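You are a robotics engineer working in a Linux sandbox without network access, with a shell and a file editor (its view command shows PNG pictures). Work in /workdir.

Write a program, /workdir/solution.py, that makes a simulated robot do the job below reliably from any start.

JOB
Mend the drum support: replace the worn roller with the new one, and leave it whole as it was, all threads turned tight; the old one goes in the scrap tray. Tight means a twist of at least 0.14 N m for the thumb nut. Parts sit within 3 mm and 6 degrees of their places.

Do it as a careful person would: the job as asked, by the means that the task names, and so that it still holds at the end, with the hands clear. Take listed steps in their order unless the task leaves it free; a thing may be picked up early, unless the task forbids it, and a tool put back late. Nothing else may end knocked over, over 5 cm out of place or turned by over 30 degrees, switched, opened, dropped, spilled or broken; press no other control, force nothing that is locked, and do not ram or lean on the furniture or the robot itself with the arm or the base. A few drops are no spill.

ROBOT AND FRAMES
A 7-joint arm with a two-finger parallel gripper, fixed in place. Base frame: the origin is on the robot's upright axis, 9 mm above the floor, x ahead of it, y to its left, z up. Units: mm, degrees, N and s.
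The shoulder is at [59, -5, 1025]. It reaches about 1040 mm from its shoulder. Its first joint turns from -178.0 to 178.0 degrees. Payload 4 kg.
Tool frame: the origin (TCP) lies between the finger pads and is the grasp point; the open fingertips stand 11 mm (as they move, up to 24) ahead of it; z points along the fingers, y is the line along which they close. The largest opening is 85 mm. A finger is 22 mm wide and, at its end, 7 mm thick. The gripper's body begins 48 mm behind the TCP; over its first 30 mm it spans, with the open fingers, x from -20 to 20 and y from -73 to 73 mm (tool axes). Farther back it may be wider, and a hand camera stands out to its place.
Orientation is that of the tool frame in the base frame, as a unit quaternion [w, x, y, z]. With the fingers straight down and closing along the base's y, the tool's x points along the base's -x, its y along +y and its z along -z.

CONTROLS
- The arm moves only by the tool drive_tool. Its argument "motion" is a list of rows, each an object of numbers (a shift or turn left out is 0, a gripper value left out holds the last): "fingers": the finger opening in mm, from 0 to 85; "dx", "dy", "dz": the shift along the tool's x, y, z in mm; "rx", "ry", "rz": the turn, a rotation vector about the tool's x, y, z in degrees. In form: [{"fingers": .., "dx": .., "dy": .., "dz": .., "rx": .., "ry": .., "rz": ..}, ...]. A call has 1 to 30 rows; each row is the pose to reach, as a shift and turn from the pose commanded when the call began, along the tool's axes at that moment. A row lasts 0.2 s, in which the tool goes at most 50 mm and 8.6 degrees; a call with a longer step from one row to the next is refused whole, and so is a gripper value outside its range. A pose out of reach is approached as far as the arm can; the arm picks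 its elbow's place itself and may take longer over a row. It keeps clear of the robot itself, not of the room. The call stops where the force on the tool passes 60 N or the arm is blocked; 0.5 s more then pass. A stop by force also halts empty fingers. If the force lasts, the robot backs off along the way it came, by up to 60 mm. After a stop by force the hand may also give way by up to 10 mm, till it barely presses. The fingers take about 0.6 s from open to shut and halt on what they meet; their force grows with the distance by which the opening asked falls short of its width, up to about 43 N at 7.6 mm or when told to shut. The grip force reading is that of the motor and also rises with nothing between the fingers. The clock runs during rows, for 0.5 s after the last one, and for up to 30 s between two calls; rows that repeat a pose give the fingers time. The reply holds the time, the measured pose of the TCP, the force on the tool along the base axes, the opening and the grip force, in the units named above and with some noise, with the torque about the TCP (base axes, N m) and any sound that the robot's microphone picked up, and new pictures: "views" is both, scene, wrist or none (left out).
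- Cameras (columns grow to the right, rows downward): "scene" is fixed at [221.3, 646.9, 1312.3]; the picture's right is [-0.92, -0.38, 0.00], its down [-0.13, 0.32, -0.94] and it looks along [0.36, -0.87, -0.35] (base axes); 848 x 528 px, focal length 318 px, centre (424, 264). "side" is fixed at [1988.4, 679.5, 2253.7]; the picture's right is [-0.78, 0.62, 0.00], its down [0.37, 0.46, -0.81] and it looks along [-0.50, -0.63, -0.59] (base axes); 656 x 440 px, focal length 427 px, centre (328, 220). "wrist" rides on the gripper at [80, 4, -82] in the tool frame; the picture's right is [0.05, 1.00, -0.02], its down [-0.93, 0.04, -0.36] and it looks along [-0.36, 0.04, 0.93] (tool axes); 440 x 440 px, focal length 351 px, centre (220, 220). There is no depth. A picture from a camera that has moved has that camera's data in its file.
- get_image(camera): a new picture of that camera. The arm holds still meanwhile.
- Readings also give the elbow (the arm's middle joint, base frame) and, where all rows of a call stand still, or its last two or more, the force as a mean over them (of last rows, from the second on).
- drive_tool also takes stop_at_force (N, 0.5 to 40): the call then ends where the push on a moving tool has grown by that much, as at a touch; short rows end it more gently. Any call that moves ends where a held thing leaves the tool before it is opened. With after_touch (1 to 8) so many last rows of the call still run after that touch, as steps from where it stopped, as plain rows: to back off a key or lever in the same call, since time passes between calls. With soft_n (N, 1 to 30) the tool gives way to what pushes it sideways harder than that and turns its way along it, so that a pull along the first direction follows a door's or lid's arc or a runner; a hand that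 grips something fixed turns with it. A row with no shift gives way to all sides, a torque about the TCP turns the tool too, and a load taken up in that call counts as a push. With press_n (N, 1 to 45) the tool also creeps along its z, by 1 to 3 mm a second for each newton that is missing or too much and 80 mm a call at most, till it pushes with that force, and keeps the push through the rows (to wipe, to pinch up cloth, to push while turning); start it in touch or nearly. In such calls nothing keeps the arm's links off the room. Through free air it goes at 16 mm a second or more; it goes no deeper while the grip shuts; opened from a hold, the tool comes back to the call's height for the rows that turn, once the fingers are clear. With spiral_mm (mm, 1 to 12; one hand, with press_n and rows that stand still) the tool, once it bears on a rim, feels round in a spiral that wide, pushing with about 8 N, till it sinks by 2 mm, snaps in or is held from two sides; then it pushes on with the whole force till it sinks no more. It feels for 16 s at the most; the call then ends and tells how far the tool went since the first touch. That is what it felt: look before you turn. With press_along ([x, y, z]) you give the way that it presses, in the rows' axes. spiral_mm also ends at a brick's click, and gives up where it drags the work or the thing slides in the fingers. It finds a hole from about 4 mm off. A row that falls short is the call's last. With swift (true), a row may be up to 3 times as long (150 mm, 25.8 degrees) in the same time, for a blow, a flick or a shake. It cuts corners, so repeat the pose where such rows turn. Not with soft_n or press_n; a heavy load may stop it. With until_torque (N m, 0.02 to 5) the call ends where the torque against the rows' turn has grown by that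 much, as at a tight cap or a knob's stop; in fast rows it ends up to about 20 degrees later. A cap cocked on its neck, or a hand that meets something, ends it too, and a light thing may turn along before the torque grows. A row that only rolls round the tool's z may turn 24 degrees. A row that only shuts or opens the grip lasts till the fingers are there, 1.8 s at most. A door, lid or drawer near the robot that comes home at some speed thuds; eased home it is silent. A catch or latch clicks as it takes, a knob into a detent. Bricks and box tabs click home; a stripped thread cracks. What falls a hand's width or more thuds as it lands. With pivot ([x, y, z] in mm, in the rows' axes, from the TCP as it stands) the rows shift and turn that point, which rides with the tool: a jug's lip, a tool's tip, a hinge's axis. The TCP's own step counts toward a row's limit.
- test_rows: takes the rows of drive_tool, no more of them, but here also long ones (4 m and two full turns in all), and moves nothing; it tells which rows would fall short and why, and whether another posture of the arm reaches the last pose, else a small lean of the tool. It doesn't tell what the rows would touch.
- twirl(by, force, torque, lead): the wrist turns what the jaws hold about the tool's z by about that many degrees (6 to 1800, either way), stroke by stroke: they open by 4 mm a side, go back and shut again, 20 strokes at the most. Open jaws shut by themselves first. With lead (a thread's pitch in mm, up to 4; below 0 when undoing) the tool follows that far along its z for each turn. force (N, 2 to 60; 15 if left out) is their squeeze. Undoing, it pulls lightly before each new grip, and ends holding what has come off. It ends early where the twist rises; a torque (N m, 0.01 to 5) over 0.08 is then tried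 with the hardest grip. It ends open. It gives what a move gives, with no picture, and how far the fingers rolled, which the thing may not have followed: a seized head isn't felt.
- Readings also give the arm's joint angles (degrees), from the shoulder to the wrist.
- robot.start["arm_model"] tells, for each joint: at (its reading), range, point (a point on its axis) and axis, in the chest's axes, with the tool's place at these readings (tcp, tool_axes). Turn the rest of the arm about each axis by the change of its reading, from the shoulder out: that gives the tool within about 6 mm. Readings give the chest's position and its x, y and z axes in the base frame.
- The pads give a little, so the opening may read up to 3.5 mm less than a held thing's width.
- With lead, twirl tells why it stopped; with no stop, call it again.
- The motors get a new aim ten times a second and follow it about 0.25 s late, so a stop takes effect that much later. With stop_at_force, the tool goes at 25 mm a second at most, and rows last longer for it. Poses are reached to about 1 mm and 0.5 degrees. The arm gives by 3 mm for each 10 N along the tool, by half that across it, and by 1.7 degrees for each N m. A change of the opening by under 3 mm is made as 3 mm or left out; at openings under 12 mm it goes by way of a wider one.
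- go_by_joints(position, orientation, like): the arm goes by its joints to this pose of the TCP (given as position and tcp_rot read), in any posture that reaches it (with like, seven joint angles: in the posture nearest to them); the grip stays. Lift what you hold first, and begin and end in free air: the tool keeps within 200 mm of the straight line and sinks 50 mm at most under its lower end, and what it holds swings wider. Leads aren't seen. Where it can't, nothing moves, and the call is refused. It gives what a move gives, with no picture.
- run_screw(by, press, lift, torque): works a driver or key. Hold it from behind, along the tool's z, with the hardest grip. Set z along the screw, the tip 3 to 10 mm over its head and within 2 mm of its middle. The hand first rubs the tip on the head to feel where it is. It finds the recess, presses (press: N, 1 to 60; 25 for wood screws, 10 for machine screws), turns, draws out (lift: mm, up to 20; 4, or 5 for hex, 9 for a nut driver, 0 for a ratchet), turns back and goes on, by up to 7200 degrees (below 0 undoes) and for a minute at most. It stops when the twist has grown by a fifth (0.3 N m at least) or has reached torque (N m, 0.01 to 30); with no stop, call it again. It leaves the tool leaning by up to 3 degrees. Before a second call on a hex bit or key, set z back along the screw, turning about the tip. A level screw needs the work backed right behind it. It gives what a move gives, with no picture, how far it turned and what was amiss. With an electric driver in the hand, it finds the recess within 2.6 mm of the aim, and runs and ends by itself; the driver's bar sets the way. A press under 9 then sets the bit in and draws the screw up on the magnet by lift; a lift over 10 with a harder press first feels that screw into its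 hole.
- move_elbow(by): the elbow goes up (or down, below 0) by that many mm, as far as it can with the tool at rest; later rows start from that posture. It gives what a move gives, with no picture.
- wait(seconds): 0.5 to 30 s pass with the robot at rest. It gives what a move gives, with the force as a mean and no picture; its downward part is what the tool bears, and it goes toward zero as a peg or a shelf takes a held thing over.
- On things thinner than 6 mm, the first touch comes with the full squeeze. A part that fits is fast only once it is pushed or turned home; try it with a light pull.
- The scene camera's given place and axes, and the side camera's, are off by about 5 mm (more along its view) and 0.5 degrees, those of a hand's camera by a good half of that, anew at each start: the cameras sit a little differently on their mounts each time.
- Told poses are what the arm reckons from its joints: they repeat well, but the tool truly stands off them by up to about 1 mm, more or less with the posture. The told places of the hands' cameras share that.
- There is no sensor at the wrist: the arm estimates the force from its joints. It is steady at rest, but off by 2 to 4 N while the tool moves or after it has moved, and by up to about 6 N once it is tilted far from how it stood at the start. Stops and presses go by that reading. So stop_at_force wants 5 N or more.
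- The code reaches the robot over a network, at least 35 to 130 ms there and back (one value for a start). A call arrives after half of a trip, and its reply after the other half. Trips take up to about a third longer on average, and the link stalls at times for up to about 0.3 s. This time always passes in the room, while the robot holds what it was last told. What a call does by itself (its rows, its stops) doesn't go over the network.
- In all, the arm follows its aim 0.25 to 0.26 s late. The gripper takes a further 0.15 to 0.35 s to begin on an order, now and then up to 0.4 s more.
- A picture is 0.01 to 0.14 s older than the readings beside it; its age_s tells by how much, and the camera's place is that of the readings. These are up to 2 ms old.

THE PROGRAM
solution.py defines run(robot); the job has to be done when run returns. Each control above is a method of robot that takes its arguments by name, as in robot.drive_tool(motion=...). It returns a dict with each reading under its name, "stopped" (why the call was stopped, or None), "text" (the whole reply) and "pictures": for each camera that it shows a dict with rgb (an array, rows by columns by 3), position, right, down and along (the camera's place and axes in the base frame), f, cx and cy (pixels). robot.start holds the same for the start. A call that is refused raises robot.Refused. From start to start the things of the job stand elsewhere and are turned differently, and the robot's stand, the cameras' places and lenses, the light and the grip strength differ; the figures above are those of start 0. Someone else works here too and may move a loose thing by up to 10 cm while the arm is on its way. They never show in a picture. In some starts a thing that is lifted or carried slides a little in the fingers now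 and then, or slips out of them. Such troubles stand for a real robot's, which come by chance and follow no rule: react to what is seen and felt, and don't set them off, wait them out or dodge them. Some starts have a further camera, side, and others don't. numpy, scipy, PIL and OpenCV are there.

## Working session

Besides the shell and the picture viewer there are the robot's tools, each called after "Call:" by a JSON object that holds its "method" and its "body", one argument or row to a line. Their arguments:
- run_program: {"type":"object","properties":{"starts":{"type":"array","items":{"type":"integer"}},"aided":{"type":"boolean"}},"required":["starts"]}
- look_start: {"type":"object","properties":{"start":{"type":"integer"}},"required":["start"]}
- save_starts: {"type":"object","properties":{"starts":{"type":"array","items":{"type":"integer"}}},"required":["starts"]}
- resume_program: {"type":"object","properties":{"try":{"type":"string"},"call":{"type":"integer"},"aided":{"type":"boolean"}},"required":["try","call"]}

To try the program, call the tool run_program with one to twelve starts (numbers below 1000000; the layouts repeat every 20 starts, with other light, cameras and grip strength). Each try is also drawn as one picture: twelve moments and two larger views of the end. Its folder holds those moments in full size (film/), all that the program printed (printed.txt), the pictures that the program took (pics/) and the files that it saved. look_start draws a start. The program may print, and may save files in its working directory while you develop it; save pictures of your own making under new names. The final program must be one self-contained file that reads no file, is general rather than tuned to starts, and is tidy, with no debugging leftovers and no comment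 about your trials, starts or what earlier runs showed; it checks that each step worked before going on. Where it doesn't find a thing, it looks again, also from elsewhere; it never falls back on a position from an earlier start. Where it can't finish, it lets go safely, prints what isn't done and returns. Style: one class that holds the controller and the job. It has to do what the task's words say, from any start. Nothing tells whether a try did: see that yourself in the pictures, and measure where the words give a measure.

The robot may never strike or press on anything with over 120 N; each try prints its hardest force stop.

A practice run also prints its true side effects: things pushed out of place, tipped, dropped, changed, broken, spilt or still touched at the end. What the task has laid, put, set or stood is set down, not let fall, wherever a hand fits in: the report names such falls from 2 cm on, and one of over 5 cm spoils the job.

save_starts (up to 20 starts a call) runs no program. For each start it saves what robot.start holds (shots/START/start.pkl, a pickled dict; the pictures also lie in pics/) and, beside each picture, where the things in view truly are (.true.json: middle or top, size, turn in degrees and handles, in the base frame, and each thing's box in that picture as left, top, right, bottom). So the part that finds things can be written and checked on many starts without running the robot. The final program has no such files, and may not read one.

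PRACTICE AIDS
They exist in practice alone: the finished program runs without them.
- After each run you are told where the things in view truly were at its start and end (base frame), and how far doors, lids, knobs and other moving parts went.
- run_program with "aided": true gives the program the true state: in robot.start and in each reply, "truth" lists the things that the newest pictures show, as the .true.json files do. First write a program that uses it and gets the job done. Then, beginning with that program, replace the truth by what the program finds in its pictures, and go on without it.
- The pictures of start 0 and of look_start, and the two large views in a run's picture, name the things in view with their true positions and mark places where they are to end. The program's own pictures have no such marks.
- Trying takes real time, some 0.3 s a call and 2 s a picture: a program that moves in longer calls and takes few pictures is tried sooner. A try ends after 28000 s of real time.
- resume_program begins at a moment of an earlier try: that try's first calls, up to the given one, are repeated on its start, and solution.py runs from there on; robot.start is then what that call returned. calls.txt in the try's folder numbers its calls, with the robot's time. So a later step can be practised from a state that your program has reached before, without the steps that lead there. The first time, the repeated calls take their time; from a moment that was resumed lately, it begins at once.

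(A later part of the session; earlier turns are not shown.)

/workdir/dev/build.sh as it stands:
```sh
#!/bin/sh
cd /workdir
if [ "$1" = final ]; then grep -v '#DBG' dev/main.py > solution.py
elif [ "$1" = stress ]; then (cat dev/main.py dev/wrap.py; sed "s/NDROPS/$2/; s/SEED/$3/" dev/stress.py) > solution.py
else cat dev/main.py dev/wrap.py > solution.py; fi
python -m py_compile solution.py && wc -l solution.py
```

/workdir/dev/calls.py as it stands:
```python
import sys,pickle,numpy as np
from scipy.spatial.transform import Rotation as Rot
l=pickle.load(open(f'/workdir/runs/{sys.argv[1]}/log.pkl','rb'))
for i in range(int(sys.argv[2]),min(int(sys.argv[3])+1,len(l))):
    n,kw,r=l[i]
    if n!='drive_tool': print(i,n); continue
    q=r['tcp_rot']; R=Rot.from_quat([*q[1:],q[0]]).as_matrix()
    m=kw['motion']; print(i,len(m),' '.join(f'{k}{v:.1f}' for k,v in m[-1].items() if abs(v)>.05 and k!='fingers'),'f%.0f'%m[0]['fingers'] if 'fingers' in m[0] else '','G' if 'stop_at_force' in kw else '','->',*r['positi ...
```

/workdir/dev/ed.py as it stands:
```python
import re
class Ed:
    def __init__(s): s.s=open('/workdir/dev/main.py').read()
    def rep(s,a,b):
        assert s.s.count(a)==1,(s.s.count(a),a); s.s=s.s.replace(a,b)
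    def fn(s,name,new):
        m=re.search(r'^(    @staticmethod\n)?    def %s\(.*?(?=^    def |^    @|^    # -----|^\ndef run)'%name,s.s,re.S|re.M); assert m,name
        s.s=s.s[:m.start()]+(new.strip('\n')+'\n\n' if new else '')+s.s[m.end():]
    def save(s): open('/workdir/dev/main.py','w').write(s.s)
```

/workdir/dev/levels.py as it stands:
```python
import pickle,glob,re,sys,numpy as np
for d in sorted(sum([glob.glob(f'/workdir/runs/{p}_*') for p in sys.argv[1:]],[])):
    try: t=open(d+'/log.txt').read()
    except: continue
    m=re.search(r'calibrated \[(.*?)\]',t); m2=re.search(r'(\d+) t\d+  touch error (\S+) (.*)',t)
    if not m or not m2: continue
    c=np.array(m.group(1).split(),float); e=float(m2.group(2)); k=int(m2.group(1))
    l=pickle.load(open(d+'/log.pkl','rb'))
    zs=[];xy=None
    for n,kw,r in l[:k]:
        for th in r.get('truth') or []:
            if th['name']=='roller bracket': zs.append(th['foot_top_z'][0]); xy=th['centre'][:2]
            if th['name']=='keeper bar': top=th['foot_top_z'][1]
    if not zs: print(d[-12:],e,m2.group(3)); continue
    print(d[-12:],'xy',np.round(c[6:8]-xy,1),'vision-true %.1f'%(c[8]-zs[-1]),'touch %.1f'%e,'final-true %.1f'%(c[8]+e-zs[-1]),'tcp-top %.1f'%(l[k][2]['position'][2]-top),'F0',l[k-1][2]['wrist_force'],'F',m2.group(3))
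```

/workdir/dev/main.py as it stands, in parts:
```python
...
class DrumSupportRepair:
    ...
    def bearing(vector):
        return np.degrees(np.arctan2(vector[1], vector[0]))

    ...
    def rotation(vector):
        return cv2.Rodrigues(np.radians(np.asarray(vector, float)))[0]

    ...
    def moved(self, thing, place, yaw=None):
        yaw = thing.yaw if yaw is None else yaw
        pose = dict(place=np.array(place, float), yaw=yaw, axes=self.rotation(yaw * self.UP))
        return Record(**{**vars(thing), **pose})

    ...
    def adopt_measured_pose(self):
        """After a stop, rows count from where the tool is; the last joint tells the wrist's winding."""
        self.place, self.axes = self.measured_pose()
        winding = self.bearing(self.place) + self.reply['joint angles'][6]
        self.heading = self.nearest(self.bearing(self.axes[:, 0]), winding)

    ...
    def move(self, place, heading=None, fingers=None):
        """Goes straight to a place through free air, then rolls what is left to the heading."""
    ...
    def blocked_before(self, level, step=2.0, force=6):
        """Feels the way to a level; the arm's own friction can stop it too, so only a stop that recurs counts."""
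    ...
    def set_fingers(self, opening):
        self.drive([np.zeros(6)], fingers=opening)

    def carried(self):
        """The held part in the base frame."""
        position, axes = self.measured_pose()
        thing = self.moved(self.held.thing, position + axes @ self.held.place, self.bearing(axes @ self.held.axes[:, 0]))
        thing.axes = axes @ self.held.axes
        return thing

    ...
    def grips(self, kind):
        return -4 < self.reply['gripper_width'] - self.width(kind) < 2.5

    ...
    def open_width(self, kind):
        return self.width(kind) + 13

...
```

Call:
{"method": "run_program", "body": {
  "starts": [41,46,47,48,49,50,51,52],
  "aided": true
}}

```text
start 41: the program ran to its end; ended at 488 s after 315 calls; force stops 0; side effects: none; picture: runs/016_start41/film.png
truly, at the start (base frame, mm): roller bracket middle [404.0, -317.0, 771.0], turned -88.0 degrees; new roller middle [450.0, -24.0, 745.0], turned -166.0 degrees; spacer middle [401.0, -249.0, 781.0], turned -88.0 degrees; new roller middle [407.0, -384.0, 762.0], turned -88.0 degrees; spacer middle [407.0, -384.0, 781.0], turned -88.0 degrees; keeper bar middle [404.0, -317.0, 797.0], turned -88.0 degrees; thumb nut middle [401.0, -249.0, 804.0], turned 24.0 degrees; thumb nut middle [407.0, -384.0, 801.0], turned -88.0 degrees; worn roller middle [401.0, -249.0, 762.0], turned -88.0 degrees; scrap top [460.0, -540.0, 738.0], turned -47.0 degrees; dryer roller parts board middle [447.0, -294.0, 730.0], turned -89.0 degrees; scrap tray middle [460.0, -540.0, 748.0], turned -47.0 degrees
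truly, at the end (base frame, mm): roller bracket middle [400.0, -319.0, 771.0], turned -89.0 degrees; new roller middle [450.0, -24.0, 745.0], turned -166.0 degrees; spacer middle [426.0, -221.0, 747.0], turned -89.0 degrees; new roller middle [401.0, -386.0, 762.0], turned -89.0 degrees; spacer middle [401.0, -386.0, 781.0], turned -89.0 degrees; keeper bar middle [492.0, -325.0, 743.0], turned -89.0 degrees; thumb nut middle [399.0, -148.0, 742.0], turned 15.0 degrees; thumb nut middle [371.0, -484.0, 742.0], turned -74.0 degrees; worn roller middle [399.0, -252.0, 762.0], turned -92.0 degrees; scrap top [460.0, -540.0, 738.0], turned -47.0 degrees; dryer roller parts board middle [447.0, -295.0, 730.0], turned -89.0 degrees; drum support leaflet middle [716.0, -296.0, 859.0], turned -97.0 degrees; scrap tray middle [460.0, -540.0, 748.0], turned -47.0 degrees
Stopped: the spacer could not be picked up. Not done: take off the spacer, scrap the worn roller, fit the new roller, refit the spacer, refit the bar, tighten the first nut, tighten the second nut.

start 46: the program ran to its end; ended at 433 s after 256 calls; force stops 0; side effects: none; picture: runs/016_start46/film.png
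truly, at the start (base frame, mm): roller bracket middle [472.0, 406.0, 774.0], turned -51.0 degrees; new roller middle [320.0, 533.0, 749.0], turned 142.0 degrees; spacer middle [430.0, 458.0, 783.0], turned -51.0 degrees; new roller middle [513.0, 355.0, 766.0], turned -51.0 degrees; spacer middle [513.0, 355.0, 783.0], turned -51.0 degrees; keeper bar middle [472.0, 406.0, 800.0], turned -51.0 degrees; thumb nut middle [430.0, 458.0, 806.0], turned 145.0 degrees; thumb nut middle [513.0, 355.0, 806.0], turned 149.0 degrees; worn roller middle [430.0, 458.0, 766.0], turned -51.0 degrees; scrap top [676.0, 175.0, 742.0], turned -164.0 degrees; dryer roller parts board middle [502.0, 346.0, 734.0], turned -46.0 degrees
truly, at the end (base frame, mm): roller bracket middle [475.0, 405.0, 774.0], turned -51.0 degrees; new roller middle [321.0, 533.0, 749.0], turned 142.0 degrees; spacer middle [434.0, 456.0, 783.0], turned -51.0 degrees; new roller middle [517.0, 353.0, 766.0], turned -51.0 degrees; spacer middle [517.0, 353.0, 783.0], turned -51.0 degrees; keeper bar middle [566.0, 359.0, 757.0], turned -100.0 degrees; thumb nut middle [345.0, 423.0, 746.0], turned 155.0 degrees; thumb nut middle [393.0, 366.0, 746.0], turned 144.0 degrees; worn roller middle [434.0, 456.0, 766.0], turned -51.0 degrees; scrap top [677.0, 175.0, 742.0], turned -164.0 degrees; small orange t-shirt middle [233.0, 856.0, 760.0], its own corners (two of the hem, then the upper outer ends) [[218.0, 825.0, 738.0], [241.0, 839.0, 731.0], [335.0, 836.0, 731.0], [143.0, 907.0, 731.0]], the middle of its top edge [252.0, 898.0, 731.0], 21% lying open
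Stopped: the bar was not found. Not done: take off the bar, take off the spacer, scrap the worn roller, fit the new roller, refit the spacer, refit the bar, tighten the first nut, tighten the second nut.

start 47: the program ran to its end; ended at 808 s after 524 calls; force stops 0; side effects: none; picture: runs/016_start47/film.png
truly, at the start (base frame, mm): roller bracket middle [546.0, 117.0, 787.0], turned -42.0 degrees; new roller middle [486.0, 367.0, 760.0], turned 31.0 degrees; spacer middle [494.0, 164.0, 797.0], turned -42.0 degrees; new roller middle [598.0, 70.0, 778.0], turned -42.0 degrees; spacer middle [598.0, 70.0, 797.0], turned -42.0 degrees; keeper bar middle [546.0, 117.0, 814.0], turned -42.0 degrees; thumb nut middle [494.0, 164.0, 820.0], turned 15.0 degrees; thumb nut middle [598.0, 70.0, 819.0], turned 55.0 degrees; worn roller middle [494.0, 164.0, 778.0], turned -42.0 degrees; scrap top [783.0, -18.0, 754.0], turned 117.0 degrees
truly, at the end (base frame, mm): roller bracket middle [543.0, 119.0, 787.0], turned -42.0 degrees; new roller middle [491.0, 165.0, 778.0], turned -87.0 degrees; spacer middle [491.0, 165.0, 797.0], turned -57.0 degrees; new roller middle [595.0, 73.0, 778.0], turned -42.0 degrees; keeper bar middle [543.0, 119.0, 814.0], turned -42.0 degrees; thumb nut middle [491.0, 166.0, 819.0], turned -44.0 degrees; thumb nut middle [595.0, 72.0, 819.0], turned -110.0 degrees; worn roller middle [781.0, -17.0, 765.0], turned -62.0 degrees; scrap top [784.0, -18.0, 754.0], turned 117.0 degrees; dryer roller parts board middle [600.0, 150.0, 745.0], turned -44.0 degrees; scrap tray middle [784.0, -18.0, 764.0], turned 117.0 degrees; drum support leaflet middle [814.0, 345.0, 874.0], turned -54.0 degrees
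The roller is replaced, both nuts are tight and the worn roller is in the tray.

start 48: the program ran to its end; ended at 956 s after 630 calls; force stops 0; side effects: none; picture: runs/016_start48/film.png
truly, at the start (base frame, mm): roller bracket middle [516.0, 260.0, 789.0], turned -42.0 degrees; new roller middle [379.0, 473.0, 763.0], turned 18.0 degrees; spacer middle [466.0, 304.0, 798.0], turned -42.0 degrees; new roller middle [566.0, 215.0, 780.0], turned -42.0 degrees; spacer middle [566.0, 215.0, 798.0], turned -42.0 degrees; keeper bar middle [516.0, 260.0, 814.0], turned -42.0 degrees; thumb nut middle [466.0, 304.0, 819.0], turned -42.0 degrees; thumb nut middle [566.0, 215.0, 819.0], turned -42.0 degrees; worn roller middle [466.0, 304.0, 780.0], turned -42.0 degrees; scrap top [729.0, 165.0, 756.0], turned 102.0 degrees; dryer roller parts board middle [592.0, 232.0, 748.0], turned -44.0 degrees; scrap tray middle [729.0, 165.0, 766.0], turned 102.0 degrees
truly, at the end (base frame, mm): roller bracket middle [514.0, 254.0, 789.0], turned -41.0 degrees; new roller middle [464.0, 298.0, 780.0], turned -7.0 degrees; spacer middle [465.0, 298.0, 798.0], turned -23.0 degrees; new roller middle [564.0, 210.0, 780.0], turned -41.0 degrees; spacer middle [564.0, 210.0, 798.0], turned -41.0 degrees; keeper bar middle [514.0, 254.0, 814.0], turned -41.0 degrees; thumb nut middle [464.0, 298.0, 819.0], turned -102.0 degrees; thumb nut middle [564.0, 210.0, 819.0], turned -34.0 degrees; worn roller middle [729.0, 166.0, 767.0], turned -78.0 degrees; scrap top [729.0, 165.0, 756.0], turned 102.0 degrees; dryer roller parts board middle [592.0, 232.0, 748.0], turned -44.0 degrees; scrap tray middle [729.0, 165.0, 766.0], turned 102.0 degrees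; drum support leaflet middle [782.0, 431.0, 877.0], turned -52.0 degrees
The roller is replaced, both nuts are tight and the worn roller is in the tray.

start 49: the program ran to its end; ended at 591 s after 340 calls; force stops 0; side effects: none; picture: runs/016_start49/film.png
truly, at the start (base frame, mm): roller bracket middle [583.0, 252.0, 770.0], turned -63.0 degrees; new roller middle [406.0, 493.0, 744.0], turned -169.0 degrees; spacer middle [553.0, 311.0, 779.0], turned -63.0 degrees; new roller middle [612.0, 193.0, 761.0], turned -63.0 degrees; keeper bar middle [583.0, 252.0, 795.0], turned -63.0 degrees; thumb nut middle [553.0, 311.0, 800.0], turned 173.0 degrees; thumb nut middle [612.0, 193.0, 800.0], turned 74.0 degrees; worn roller middle [553.0, 311.0, 761.0], turned -63.0 degrees; scrap top [715.0, 110.0, 738.0], turned 136.0 degrees
truly, at the end (base frame, mm): roller bracket middle [587.0, 251.0, 770.0], turned -64.0 degrees; new roller middle [500.0, 370.0, 752.0], turned -146.0 degrees; spacer middle [440.0, 420.0, 741.0], turned -64.0 degrees; new roller middle [616.0, 192.0, 761.0], turned -64.0 degrees; spacer middle [616.0, 192.0, 779.0], turned -64.0 degrees; keeper bar middle [456.0, 293.0, 742.0], turned -54.0 degrees; thumb nut middle [512.0, 405.0, 741.0], turned 163.0 degrees; thumb nut middle [631.0, 53.0, 741.0], turned -109.0 degrees; worn roller middle [714.0, 109.0, 748.0], turned 135.0 degrees; scrap top [715.0, 110.0, 738.0], turned 136.0 degrees; small orange t-shirt middle [312.0, 801.0, 756.0], its own corners (two of the hem, then the upper outer ends) [[294.0, 772.0, 734.0], [319.0, 783.0, 727.0], [412.0, 771.0, 726.0], [228.0, 862.0, 727.0]], the middle of its top edge [336.0, 842.0, 727.0], 21%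 lying open; drum support leaflet middle [763.0, 425.0, 858.0], turned -48.0 degrees
Stopped: the new roller was not found. Not done: fit the new roller, refit the spacer, refit the bar, tighten the first nut, tighten the second nut.

start 50: the program ran to its end; ended at 745 s after 466 calls; force stops 0; side effects: dr nut0 on the floor; picture: runs/016_start50/film.png
truly, at the start (base frame, mm): roller bracket middle [243.0, 513.0, 772.0], turned 6.0 degrees; new roller middle [37.0, 586.0, 746.0], turned -7.0 degrees; new roller middle [310.0, 520.0, 764.0], turned 6.0 degrees; spacer middle [310.0, 520.0, 782.0], turned 6.0 degrees; keeper bar middle [243.0, 513.0, 798.0], turned 6.0 degrees; thumb nut middle [176.0, 506.0, 804.0], turned 83.0 degrees; thumb nut middle [310.0, 520.0, 804.0], turned 44.0 degrees; worn roller middle [176.0, 506.0, 764.0], turned 6.0 degrees; scrap top [468.0, 528.0, 740.0], turned 153.0 degrees; dryer roller parts board middle [219.0, 501.0, 731.0], turned 1.0 degrees; scrap tray middle [468.0, 528.0, 750.0], turned 153.0 degrees
truly, at the end (base frame, mm): roller bracket middle [214.0, 503.0, 772.0], turned 7.0 degrees; new roller middle [147.0, 495.0, 764.0], turned -121.0 degrees; new roller middle [281.0, 511.0, 764.0], turned 7.0 degrees; keeper bar middle [214.0, 504.0, 798.0], turned 6.0 degrees; thumb nut middle [324.0, 416.0, 743.0], turned -41.0 degrees; worn roller middle [469.0, 529.0, 750.0], turned -27.0 degrees; scrap top [468.0, 528.0, 740.0], turned 153.0 degrees; small orange t-shirt middle [-378.0, 645.0, 757.0], its own corners (two of the hem, then the upper outer ends) [[-366.0, 613.0, 736.0], [-359.0, 639.0, 728.0], [-293.0, 705.0, 728.0], [-477.0, 616.0, 728.0]], the middle of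 its top edge [-395.0, 688.0, 729.0], 21% lying open; drum support leaflet middle [165.0, 764.0, 860.0], turned -5.0 degrees; dryer roller parts board middle [219.0, 501.0, 731.0], turned 1.0 degrees
Stopped: the nut was not found. Not done: tighten the first nut, tighten the second nut.

start 51: the program ran to its end; ended at 564 s after 324 calls; force stops 0; side effects: dr worn was dropped, not set down; picture: runs/016_start51/film.png
truly, at the start (base frame, mm): roller bracket middle [487.0, 302.0, 771.0], turned -58.0 degrees; new roller middle [367.0, 459.0, 745.0], turned -4.0 degrees; spacer middle [451.0, 360.0, 781.0], turned -58.0 degrees; new roller middle [524.0, 245.0, 762.0], turned -58.0 degrees; spacer middle [524.0, 245.0, 781.0], turned -58.0 degrees; keeper bar middle [487.0, 302.0, 797.0], turned -58.0 degrees; thumb nut middle [451.0, 360.0, 801.0], turned -58.0 degrees; thumb nut middle [524.0, 245.0, 803.0], turned 37.0 degrees; worn roller middle [451.0, 360.0, 762.0], turned -58.0 degrees; scrap top [656.0, 75.0, 738.0], turned 124.0 degrees; dryer roller parts board middle [485.0, 262.0, 730.0], turned -47.0 degrees; drum support leaflet middle [683.0, 462.0, 858.0], turned -49.0 degrees; scrap tray middle [656.0, 75.0, 747.0], turned 124.0 degrees
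truly, at the end (base frame, mm): roller bracket middle [489.0, 303.0, 771.0], turned -56.0 degrees; new roller middle [367.0, 459.0, 745.0], turned -4.0 degrees; spacer middle [302.0, 519.0, 742.0], turned -27.0 degrees; new roller middle [527.0, 246.0, 762.0], turned -56.0 degrees; spacer middle [527.0, 246.0, 781.0], turned -56.0 degrees; keeper bar middle [367.0, 319.0, 743.0], turned -56.0 degrees; thumb nut middle [278.0, 446.0, 742.0], turned -127.0 degrees; thumb nut middle [567.0, 151.0, 742.0], turned -43.0 degrees; worn roller middle [605.0, 153.0, 752.0], turned -56.0 degrees; scrap top [656.0, 75.0, 738.0], turned 124.0 degrees; small orange t-shirt middle [215.0, 789.0, 756.0], its own corners (two of the hem, then the upper outer ends) [[200.0, 759.0, 734.0], [223.0, 772.0, 727.0], [317.0, 767.0, 726.0], [126.0, 843.0, 727.0]], the middle of its top edge [235.0, 831.0, 727.0], 21% lying open
Stopped: the worn roller was not found. Not done: scrap the worn roller, fit the new roller, refit the spacer, refit the bar, tighten the first nut, tighten the second nut.

start 52: the program ran to its end; ended at 914 s after 577 calls; force stops 0; side effects: none; picture: runs/016_start52/film.png
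truly, at the start (base frame, mm): roller bracket middle [584.0, 338.0, 787.0], turned -35.0 degrees; new roller middle [375.0, 367.0, 760.0], turned -139.0 degrees; spacer middle [527.0, 377.0, 797.0], turned -35.0 degrees; new roller middle [640.0, 298.0, 778.0], turned -35.0 degrees; spacer middle [640.0, 298.0, 797.0], turned -35.0 degrees; keeper bar middle [584.0, 338.0, 814.0], turned -35.0 degrees; thumb nut middle [527.0, 377.0, 818.0], turned 59.0 degrees; thumb nut middle [640.0, 298.0, 820.0], turned 93.0 degrees; worn roller middle [527.0, 377.0, 778.0], turned -35.0 degrees; scrap top [743.0, 179.0, 754.0], turned -30.0 degrees
truly, at the end (base frame, mm): roller bracket middle [565.0, 349.0, 787.0], turned -34.0 degrees; new roller middle [508.0, 388.0, 778.0], turned -36.0 degrees; spacer middle [508.0, 388.0, 797.0], turned -49.0 degrees; new roller middle [622.0, 311.0, 778.0], turned -34.0 degrees; spacer middle [622.0, 311.0, 797.0], turned -34.0 degrees; keeper bar middle [565.0, 349.0, 814.0], turned -34.0 degrees; thumb nut middle [508.0, 388.0, 818.0], turned 38.0 degrees; thumb nut middle [622.0, 311.0, 818.0], turned -30.0 degrees; worn roller middle [742.0, 180.0, 765.0], turned -31.0 degrees; scrap top [743.0, 179.0, 754.0], turned -30.0 degrees; dryer roller parts board middle [594.0, 254.0, 745.0], turned -43.0 degrees; drum support leaflet middle [780.0, 485.0, 874.0], turned -33.0 degrees; scrap tray middle [743.0, 179.0, 764.0], turned -30.0 degrees
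The roller is replaced, both nuts are tight and the worn roller is in the tray.
```

```bash
cd /workdir && python dev/levels.py 016; python dev/drops.py 016 | cut -c1-200 | head -70; grep -h 'stop at' runs/016_*/log.txt | wc -l; grep -h ' tray ' runs/016_start47/log.txt runs/016_start48/log.txt runs/016_start52/log.txt; cat dev/mont.py | head -30
```

```text
/016_start41 xy [0.5 0.2] vision-true 3.5 touch -4.2 final-true -0.7 tcp-top 23.5 F0 [0.6, -0.3, -0.6] F [0.7, -1.1, -2.4]
/016_start46 xy [-0.1  1.1] vision-true 1.7 touch -2.7 final-true -1.1 tcp-top 23.3 F0 [-1.3, 0.4, 1.8] F [-0.9, 0.0, 1.0]
/016_start47 xy [-0.5 -0. ] vision-true -3.6 touch 3.4 final-true -0.2 tcp-top 24.0 F0 [0.5, 0.9, 1.5] F [0.6, 1.1, 1.4]
/016_start48 xy [-0.2 -0.2] vision-true -4.0 touch 3.0 final-true -0.9 tcp-top 23.8 F0 [-0.6, -1.8, 1.4] F [-0.4, -1.8, 1.1]
/016_start49 xy [-0.4  0.7] vision-true 7.5 touch -8.2 final-true -0.7 tcp-top 24.2 F0 [-0.4, 0.0, -1.6] F [-0.5, 0.0, -1.6]
/016_start50 xy [-0.7 -0.5] vision-true 1.5 touch -2.5 final-true -1.0 tcp-top 23.5 F0 [1.1, -0.7, 1.6] F [0.7, -1.1, 0.2]
/016_start51 xy [0.5 0.1] vision-true -4.4 touch 4.4 final-true -0.0 tcp-top 24.1 F0 [1.2, 0.4, -0.7] F [1.0, 0.0, -0.6]
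/016_start52 xy [-0.8 -0.7] vision-true -13.3 touch 11.5 final-true -1.8 tcp-top 23.5 F0 [1.3, -0.9, 0.1] F [1.7, -0.9, 0.1]
== 016_start41 Stopped: the spacer could not be picked up. Not do
   238 DROP ('spacer', 1) row 0 3 [86, 70, 0] [444.1, -> 247:pick 0 s1.00 true t0 z4 (-96,25); blocked 30.11; 257:pick 0 s0.90 true t0 z4 (-95,25); blocked 29.06; 266:pick 0 s0.90 true t0 z4 (-95,25);
== 016_start46 Stopped: the bar was not found. Not done: take off
   164 DROP ('nut', 1) row 2 3 [96, -6, 0] [343.2, -> 171:pick 0 s1.00 true t0 z0 (-97,-99)
   201 DROP ('bar', 0) row 1 5 [-172, 1, 0] [540.7, -> 
== 016_start47 The roller is replaced, both nuts are tight and th
   324 DROP ('nut', 1) row 1 3 [0, 0, -106] [425.5, -> 331:pick 0 s0.98 true t0 z0 (-168,8)
   342 DROP ('nut', 1) row 0 1 [0, 0, 22] [492.4, -> 349:on  s1.00 true t0 z68 (-70,0)
== 016_start48 The roller is replaced, both nuts are tight and th
   166 !! stopped in row 1: the held thing left the -> 167 !! stopped in row 1: the held thing left the tool; the c; 172:on  s1.00 true t0 z64 (-62,-5)
   167 !! stopped in row 1: the held thing left the -> 172:on  s1.00 true t0 z64 (-62,-5)
   197 DROP ('nut', 1) row 0 1 [0, 0, -26] [466.0, -> 202:on  s1.00 true t0 z64 (-61,-5)
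   288 !! stopped in row 4: the held thing left the -> 
   289 DROP ('new roller', 1) row 5 6 [-148, 128, 0] -> 
   291 DROP ('new roller', 1) row 1 3 [-85, 30, 0] -> 299:on  s0.36 true t0 z17 (70,-5); 320:pick 90 s0.17 true t0 z17 (70,-5); 335:pick 0 s0.99 true t0 z0 (-198,50); 355:on  s1.00 true t0 z17 (-61,-7
== 016_start49 Stopped: the new roller was not found. Not done: f
   216 DROP ('spacer', 1) row 1 2 [0, 0, 68] [438.2, -> 226:pick 0 s0.98 true t0 z0 (-215,-52)
   277 DROP ('new roller', 1) row 2 6 [-183, 151, 0] -> 284:on  s0.28 true t19 z-4 (-142,-20)
== 016_start50 Stopped: the nut was not found. Not done: tighten
   217 DROP ('spacer', 1) row 2 3 [-18, 85, 0] [178.5, -> 225:pick 0 s0.98 true t0 z0 (-58,82)
   248 !! stopped in row 7: the held thing left the -> 261:on  s0.93 true t0 z17 (-96,-7)
   325 DROP ('spacer', 1) row 0 1 [0, 0, 27] [147.7, -> 331:on  s0.97 true t0 z38 (-97,-7); 333:on  s1.00 true t0 z38 (-97,-7)
   381 DROP ('nut', 1) row 2 3 [-97, 12, 0] [148.5, -> 389:on  s0.38 none; 441 !! None ["out of reach, approached as far as the arm can; 442 !! None ['out of reach, approached as far as the arm can; 4
== 016_start51 Stopped: the worn roller was not found. Not done:
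   165 DROP ('nut', 1) row 0 1 [0, 0, -24] [453.7, -> 170:on  s0.98 true t0 z67 (-67,1)
   236 DROP ('worn roller', 1) row 5 10 [-398, 11, -25] -> 
   238 DROP ('worn roller', 1) row 0 3 [-118, 2, -9] -> 261:pick 0 s0.42 true t19 z-4 (188,21); 289:pick 0 s0.49 true t19 z-4 (188,21)
== 016_start52 The roller is replaced, both nuts are tight and th
   90 DROP ('nut', -1) row 0 2 [0, 0, 66] [631.7, -> 101:pick 0 s0.97 true t0 z0 (126,-96)
   192 DROP ('nut', 1) row 1 3 [70, 72, 0] [446.6, -> 202:pick 0 s0.95 true t0 z0 (-140,3)
   260 !! stopped in row 13: the held thing left the -> 274:on  s0.96 true t0 z17 (-90,-6)
   310 DROP ('new roller', 1) row 0 3 [0, 0, -111] -> 317:pick 0 s1.00 true t0 z0 (-187,-95); 337:on  s1.00 true t0 z17 (-90,-4)
57
31 t50   tray [781.39 -17.37 748.79] [108.63 109.32] 27.55 True
34 t59   tray [783.2  -17.51 748.79] [107.06 107.25] 27.41 True
219 t355   tray [783.1  -18.   748.79] [107.33 108.23] 26.57 True
230 t372   tray [783.19 -17.64 748.79] [107.32 107.39] 27.55 True
30 t48   tray [727.   164.8  752.09] [107.47 104.33] 11.31 True
33 t55   tray [728.9  165.7  752.09] [103.55 103.94] 11.31 True
267 t433   tray [728.91 165.24 752.08] [102.92 103.26] 11.69 True
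277 t448   tray [728.67 165.57 752.08] [103.69 103.69] 11.77 True
31 t46   tray [741.97 178.61 748.23] [114.16 113.73] 59.74 True
34 t53   tray [742.66 179.11 748.23] [113.12 112.62] 60.26 True
286 t459   tray [742.18 179.41 748.23] [113.59 114.31] 59.74 True
296 t474   tray [742.26 179.52 748.23] [113.16 112.58] 59.74 True
import sys,glob
from PIL import Image, ImageDraw
out=sys.argv[1]; cols=int(sys.argv[2]); sc=float(sys.argv[3]); fs=sys.argv[4:]
ims=[Image.open(f).convert('RGB') for f in fs]
w=int(max(i.width for i in ims)*sc); h=int(max(i.height for i in ims)*sc)
W=Image.new('RGB',(w*cols,h*((len(ims)+cols-1)//cols)))
for i,(im,f) in enumerate(zip(ims,fs)):
    im=im.resize((int(im.width*sc),int(im.height*sc)),Image.LANCZOS)
    ImageDraw.Draw(im).text((3,3),'/'.join(f.split('/')[-3:]).replace('pics/',''),fill=(255,0,255))
    W.paste(im,((i%cols)*w,(i//cols)*h))
W.save(out)
```

```bash
cd /workdir && python dev/calls.py 016_start50 244 262 50; grep -v -e candidate -e ' spot ' runs/016_start50/log.txt | awk '$1>=240 && $1<=263' | cut -c1-150; python dev/calls.py 016_start52 258 268 50;  grep -v -e candidate -e ' spot ' runs/016_start52/log.txt | awk '$1>=255 && $1<=275' | cut -c1-150
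```

```text
244 1 dx-0.2 dy0.2   -> 169.2 496.6 777.0 y-174.0 ln 0.1 0.0 F 1.8 -2.2 -0.1 T -0.02 w 66.7 
245 1 dx-0.1 dy0.1   -> 169.2 496.6 777.0 y-174.0 ln 0.1 0.0 F 1.8 -2.3 0.0 T -0.02 w 66.7 
246 1 dx-0.1 dy0.1   -> 169.3 497.6 777.2 y-174.0 ln 0.1 -0.1 F 0.5 -2.3 0.6 T -0.03 w 66.7 
247 1  f0  -> 169.2 497.6 777.2 y-174.0 ln 0.1 -0.1 F 0.2 -2.2 0.3 T 0.01 w 52.5 
248 16 dz-63.8  G -> 169.0 498.0 804.2 y-174.0 ln 0.1 0.0 F -0.1 1.3 -0.5 T -0.12 w 9.6 stopped in row 7: the held thing left the tool; th
249 19 dx-0.1 dz-36.4 ry0.1  G -> 169.0 497.8 804.0 y-174.2 ln 0.1 -0.1 F 0.4 -0.2 0.2 T -0.06 w 9.6 stopped in row 4: the force on the tool changed by
250 2 dx-0.1 dy-0.1 dz-66.0 rx-0.1 ry0.1   -> 168.0 497.4 871.3 y-174.2 ln -0.1 0.1 F -1.6 -0.5 -5.3 T -0.15 w 9.6 
251 1  f67  -> 169.3 497.7 870.9 y-174.3 ln 0.2 0.2 F 1.7 0.0 1.4 T 0.06 w 67.3 
252 1 dz29.4 rz-0.3 f85  -> 169.2 498.1 841.5 y-173.8 ln 0.1 0.2 F 0.1 -0.6 1.5 T 0.01 w 85.3 
253 1    -> 169.3 498.1 841.6 y-173.8 ln 0.2 0.2 F 0.2 -0.6 1.3 T 0.01 w 85.3 
254 1 dz-29.4   -> 169.3 497.7 871.3 y-173.8 ln 0.2 0.4 F 1.7 0.5 -0.2 T -0.03 w 85.3 
255 5 dx-93.8 dy41.9 dz-155.0 rz39.2 f85  -> 257.0 548.8 1026.3 y147.3 ln -0.4 0.3 F 1.3 -0.7 1.0 T 0.06 w 85.3 
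256 11 rz262.1   -> 257.7 549.2 1026.2 y-115.2 ln 0.1 0.2 F -0.4 0.5 0.5 T 0.08 w 85.3 
257 1    -> 257.7 549.3 1026.2 y-114.9 ln 0.1 0.3 F 0.0 0.2 0.7 T 0.1 w 85.3 
258 6 dx96.9 dy78.2 dz155.0 rz-41.8 f85  -> 145.6 495.1 870.1 y-73.4 ln -0.1 0.2 F -0.9 -1.4 0.6 T -0.01 w 85.3 
259 11 rz-259.5   -> 146.1 495.4 870.5 y-173.8 ln 0.1 0.5 F 0.4 0.8 0.2 T -0.09 w 85.3 
260 1 dz29.4 f85  -> 145.5 494.7 841.1 y-173.9 ln 0.1 0.3 F 0.0 -1.4 1.6 T 0.03 w 85.3 
261 1    -> 145.7 495.1 841.0 y-174.0 ln -0.0 0.5 F 0.3 -1.1 2.0 T 0.04 w 85.3 
262 1 rz-0.2 f67  -> 145.7 495.1 841.0 y-174.0 ln -0.0 0.5 F 0.4 -1.2 1.9 T 0.04 w 67.3 
241 t393   bracket [ 0.19 -0.25  0.    0.01] [] [0.98]
247 t401  grasp ('worn roller', 1) -1.11
248 !! stopped in row 7: the held thing left the tool; the commanded pose is now the measured one []
248 t403   stop at -36.40 [-0.1, 1.3, -0.5]
250 t405  LOST ('worn roller', 1) 9.60
253 t409   bracket [-2.27  0.66  0.    0.24] [] [0.49]
257 t416   bracket [ 1.21 -1.88  0.    2.11] [] [1.]
261 t425   bracket [1.58 0.54 0.   0.08] [] [1.]
261 t425   on stud ('worn roller', 1) [0.22 0.06 0.41] 0.93
261 t425    tint worn roller 0.13
263 t427   bracket [0.16 0.03 0.   0.  ] [] [0.94]
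258 1 dx-0.1 dy0.6   -> 523.3 375.8 789.5 y146.1 ln 0.1 0.2 F 0.2 -0.9 -0.4 T 0.11 w 68.5 
259 1  f0  -> 523.3 375.9 789.4 y146.1 ln 0.1 0.2 F 0.5 -1.3 -0.1 T 0.03 w 54.0 
260 17 dz-65.2  G -> 523.2 375.5 836.3 y146.1 ln 0.1 0.2 F 0.8 -1.0 -0.9 T -0.07 w 38.4 stopped in row 13: the held thing left the tool; t
261 10 dy0.1 dz-19.1 rx0.2 ry-0.1  G -> 522.7 375.7 839.1 y146.2 ln -0.2 0.3 F -0.8 -0.7 -8.5 T 0.08 w 7.6 stopped in row 6: the force on the tool changed by
262 9 dx0.1 dz-16.3 rx0.2 ry-0.3  G -> 523.6 375.3 857.5 y146.1 ln -0.1 -0.2 F 0.4 -1.9 -8.5 T -0.12 w 7.6 
263 1 dz-27.9   -> 520.9 376.9 884.9 y146.2 ln -0.1 -0.2 F -0.8 0.2 -5.6 T 0.01 w 7.6 
264 1  f68  -> 522.8 375.9 885.5 y146.2 ln 0.3 -0.1 F -0.1 0.1 -0.2 T -0.02 w 68.0 
265 1 dz27.9 rz0.1 f85  -> 522.9 375.6 857.3 y146.2 ln 0.2 -0.1 F 0.9 0.0 0.0 T 0.03 w 84.8 
266 1    -> 523.0 375.6 857.7 y146.2 ln 0.3 -0.1 F 0.9 0.0 0.0 T 0.03 w 84.8 
267 1 dz-27.9   -> 522.4 375.7 885.1 y146.0 ln 0.2 -0.1 F 0.8 -1.4 -0.8 T -0.02 w 84.8 
268 5 dx-91.3 dy45.6 dz-155.0 rx-4.3 ry-0.3 rz39.1 f85  -> 623.7 363.3 1040.5 y107.0 ln 3.5 2.1 F 0.3 -0.3 -0.4 T -0.1 w 84.8 
255 t403   bracket [-0.29  0.04 -0.    0.05] [] [0.98]
259 t410  grasp ('worn roller', 1) -0.97
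260 !! stopped in row 13: the held thing left the tool; the commanded pose is now the measured one []
260 t413   stop at -19.07 [0.8, -1.0, -0.9]
261 t414   stop at -16.27 [-0.8, -0.7, -8.5]
263 t418  LOST ('worn roller', 1) 7.60
266 t422   bracket [-1.14  0.22 -0.    0.61] [] [0.5]
270 t430   bracket [ 0.55  0.91 -0.   -1.27] [] [0.98]
274 t439   bracket [ 0.77  1.5  -0.   -0.11] [] [0.99]
274 t439   on stud ('worn roller', 1) [-0.23  0.01 -0.17] 0.96
274 t439    tint worn roller 0.08
```

```bash
cd /workdir && cat > /tmp/e3.py <<'E'
import sys; sys.path.insert(0,'/workdir/dev')
from ed import Ed
e=Ed()
e.fn('drive','''
    def drive(self, poses, fingers=None, **options):
        """Runs rows of shift and turn; tells whether they all ran."""
        rows = [dict(zip(('dx', 'dy', 'dz', 'rx', 'ry', 'rz'), map(float, pose))) for pose in poses]
        if fingers is not None:
            rows[0]['fingers'] = float(min(fingers, 85))
        self.reply = self.robot.drive_tool(motion=rows, **options)
        arrived = not (self.reply['stopped'] or self.fell_short())
        if arrived:
            self.place = self.place + self.axes @ poses[-1][:3]
            self.axes = self.axes @ self.rotation(poses[-1][3:])
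        else:
            self.adopt_measured_pose()
        self.heed_slip()
        return arrived

    def fell_short(self):
        return 'out of reach' in self.reply['text']

    def heed_slip(self):
        """Opens the fingers at once when a part has left them, or they might carry off a stud in its place."""
        if self.held and not self.held.fallen and not self.grips(self.held.thing.kind):
            self.log(' LOST', self.held.part, self.reply['gripper_width'])  #DBG
            self.held.fallen = self.moved(self.carried(), np.r_[self.place[:2], self.bracket.place[2]])
            self.set_fingers(self.open_width(self.held.thing.kind))
''')
e.rep("""            if not self.reply['stopped']:
                self.reply = self.robot.move_elbow""","""            if self.fell_short():
                self.reply = self.robot.move_elbow""")
e.rep("thing=self.thing(thing.kind, thing.place, tilt=thing.tilt))","thing=self.thing(thing.kind, thing.place, tilt=thing.tilt), fallen=None)")
e.fn('still_held','''
    def still_held(self):
        """Tells whether the part is still in the fingers; if not, notes where to look for it."""
        if self.held and self.held.fallen:
            self.loose[self.held.part] = self.held.fallen
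            self.held = None
        return self.held is not None
''')
e.rep("if not self.blocked_before(expected - 18, step=1):","if not self.blocked_before(expected - 28, step=1):")
e.rep("self.move(np.r_[bar.place[:2], expected + 16])","self.move(np.r_[bar.place[:2], expected + 28])")
e.rep("""        thing = self.moved(self.held.thing, position + axes @ self.held.place, self.bearing(axes @ self.held.axes[:, 0]))
        thing.axes = axes @ self.held.axes
""","""        place, axes = position + axes @ self.held.place, axes @ self.held.axes
        thing = self.moved(self.held.thing, place, self.bearing(axes[:, 0]))
        thing.axes = axes
""")
e.save()
E
python /tmp/e3.py && sh dev/build.sh
```

```text
1359 solution.py
```

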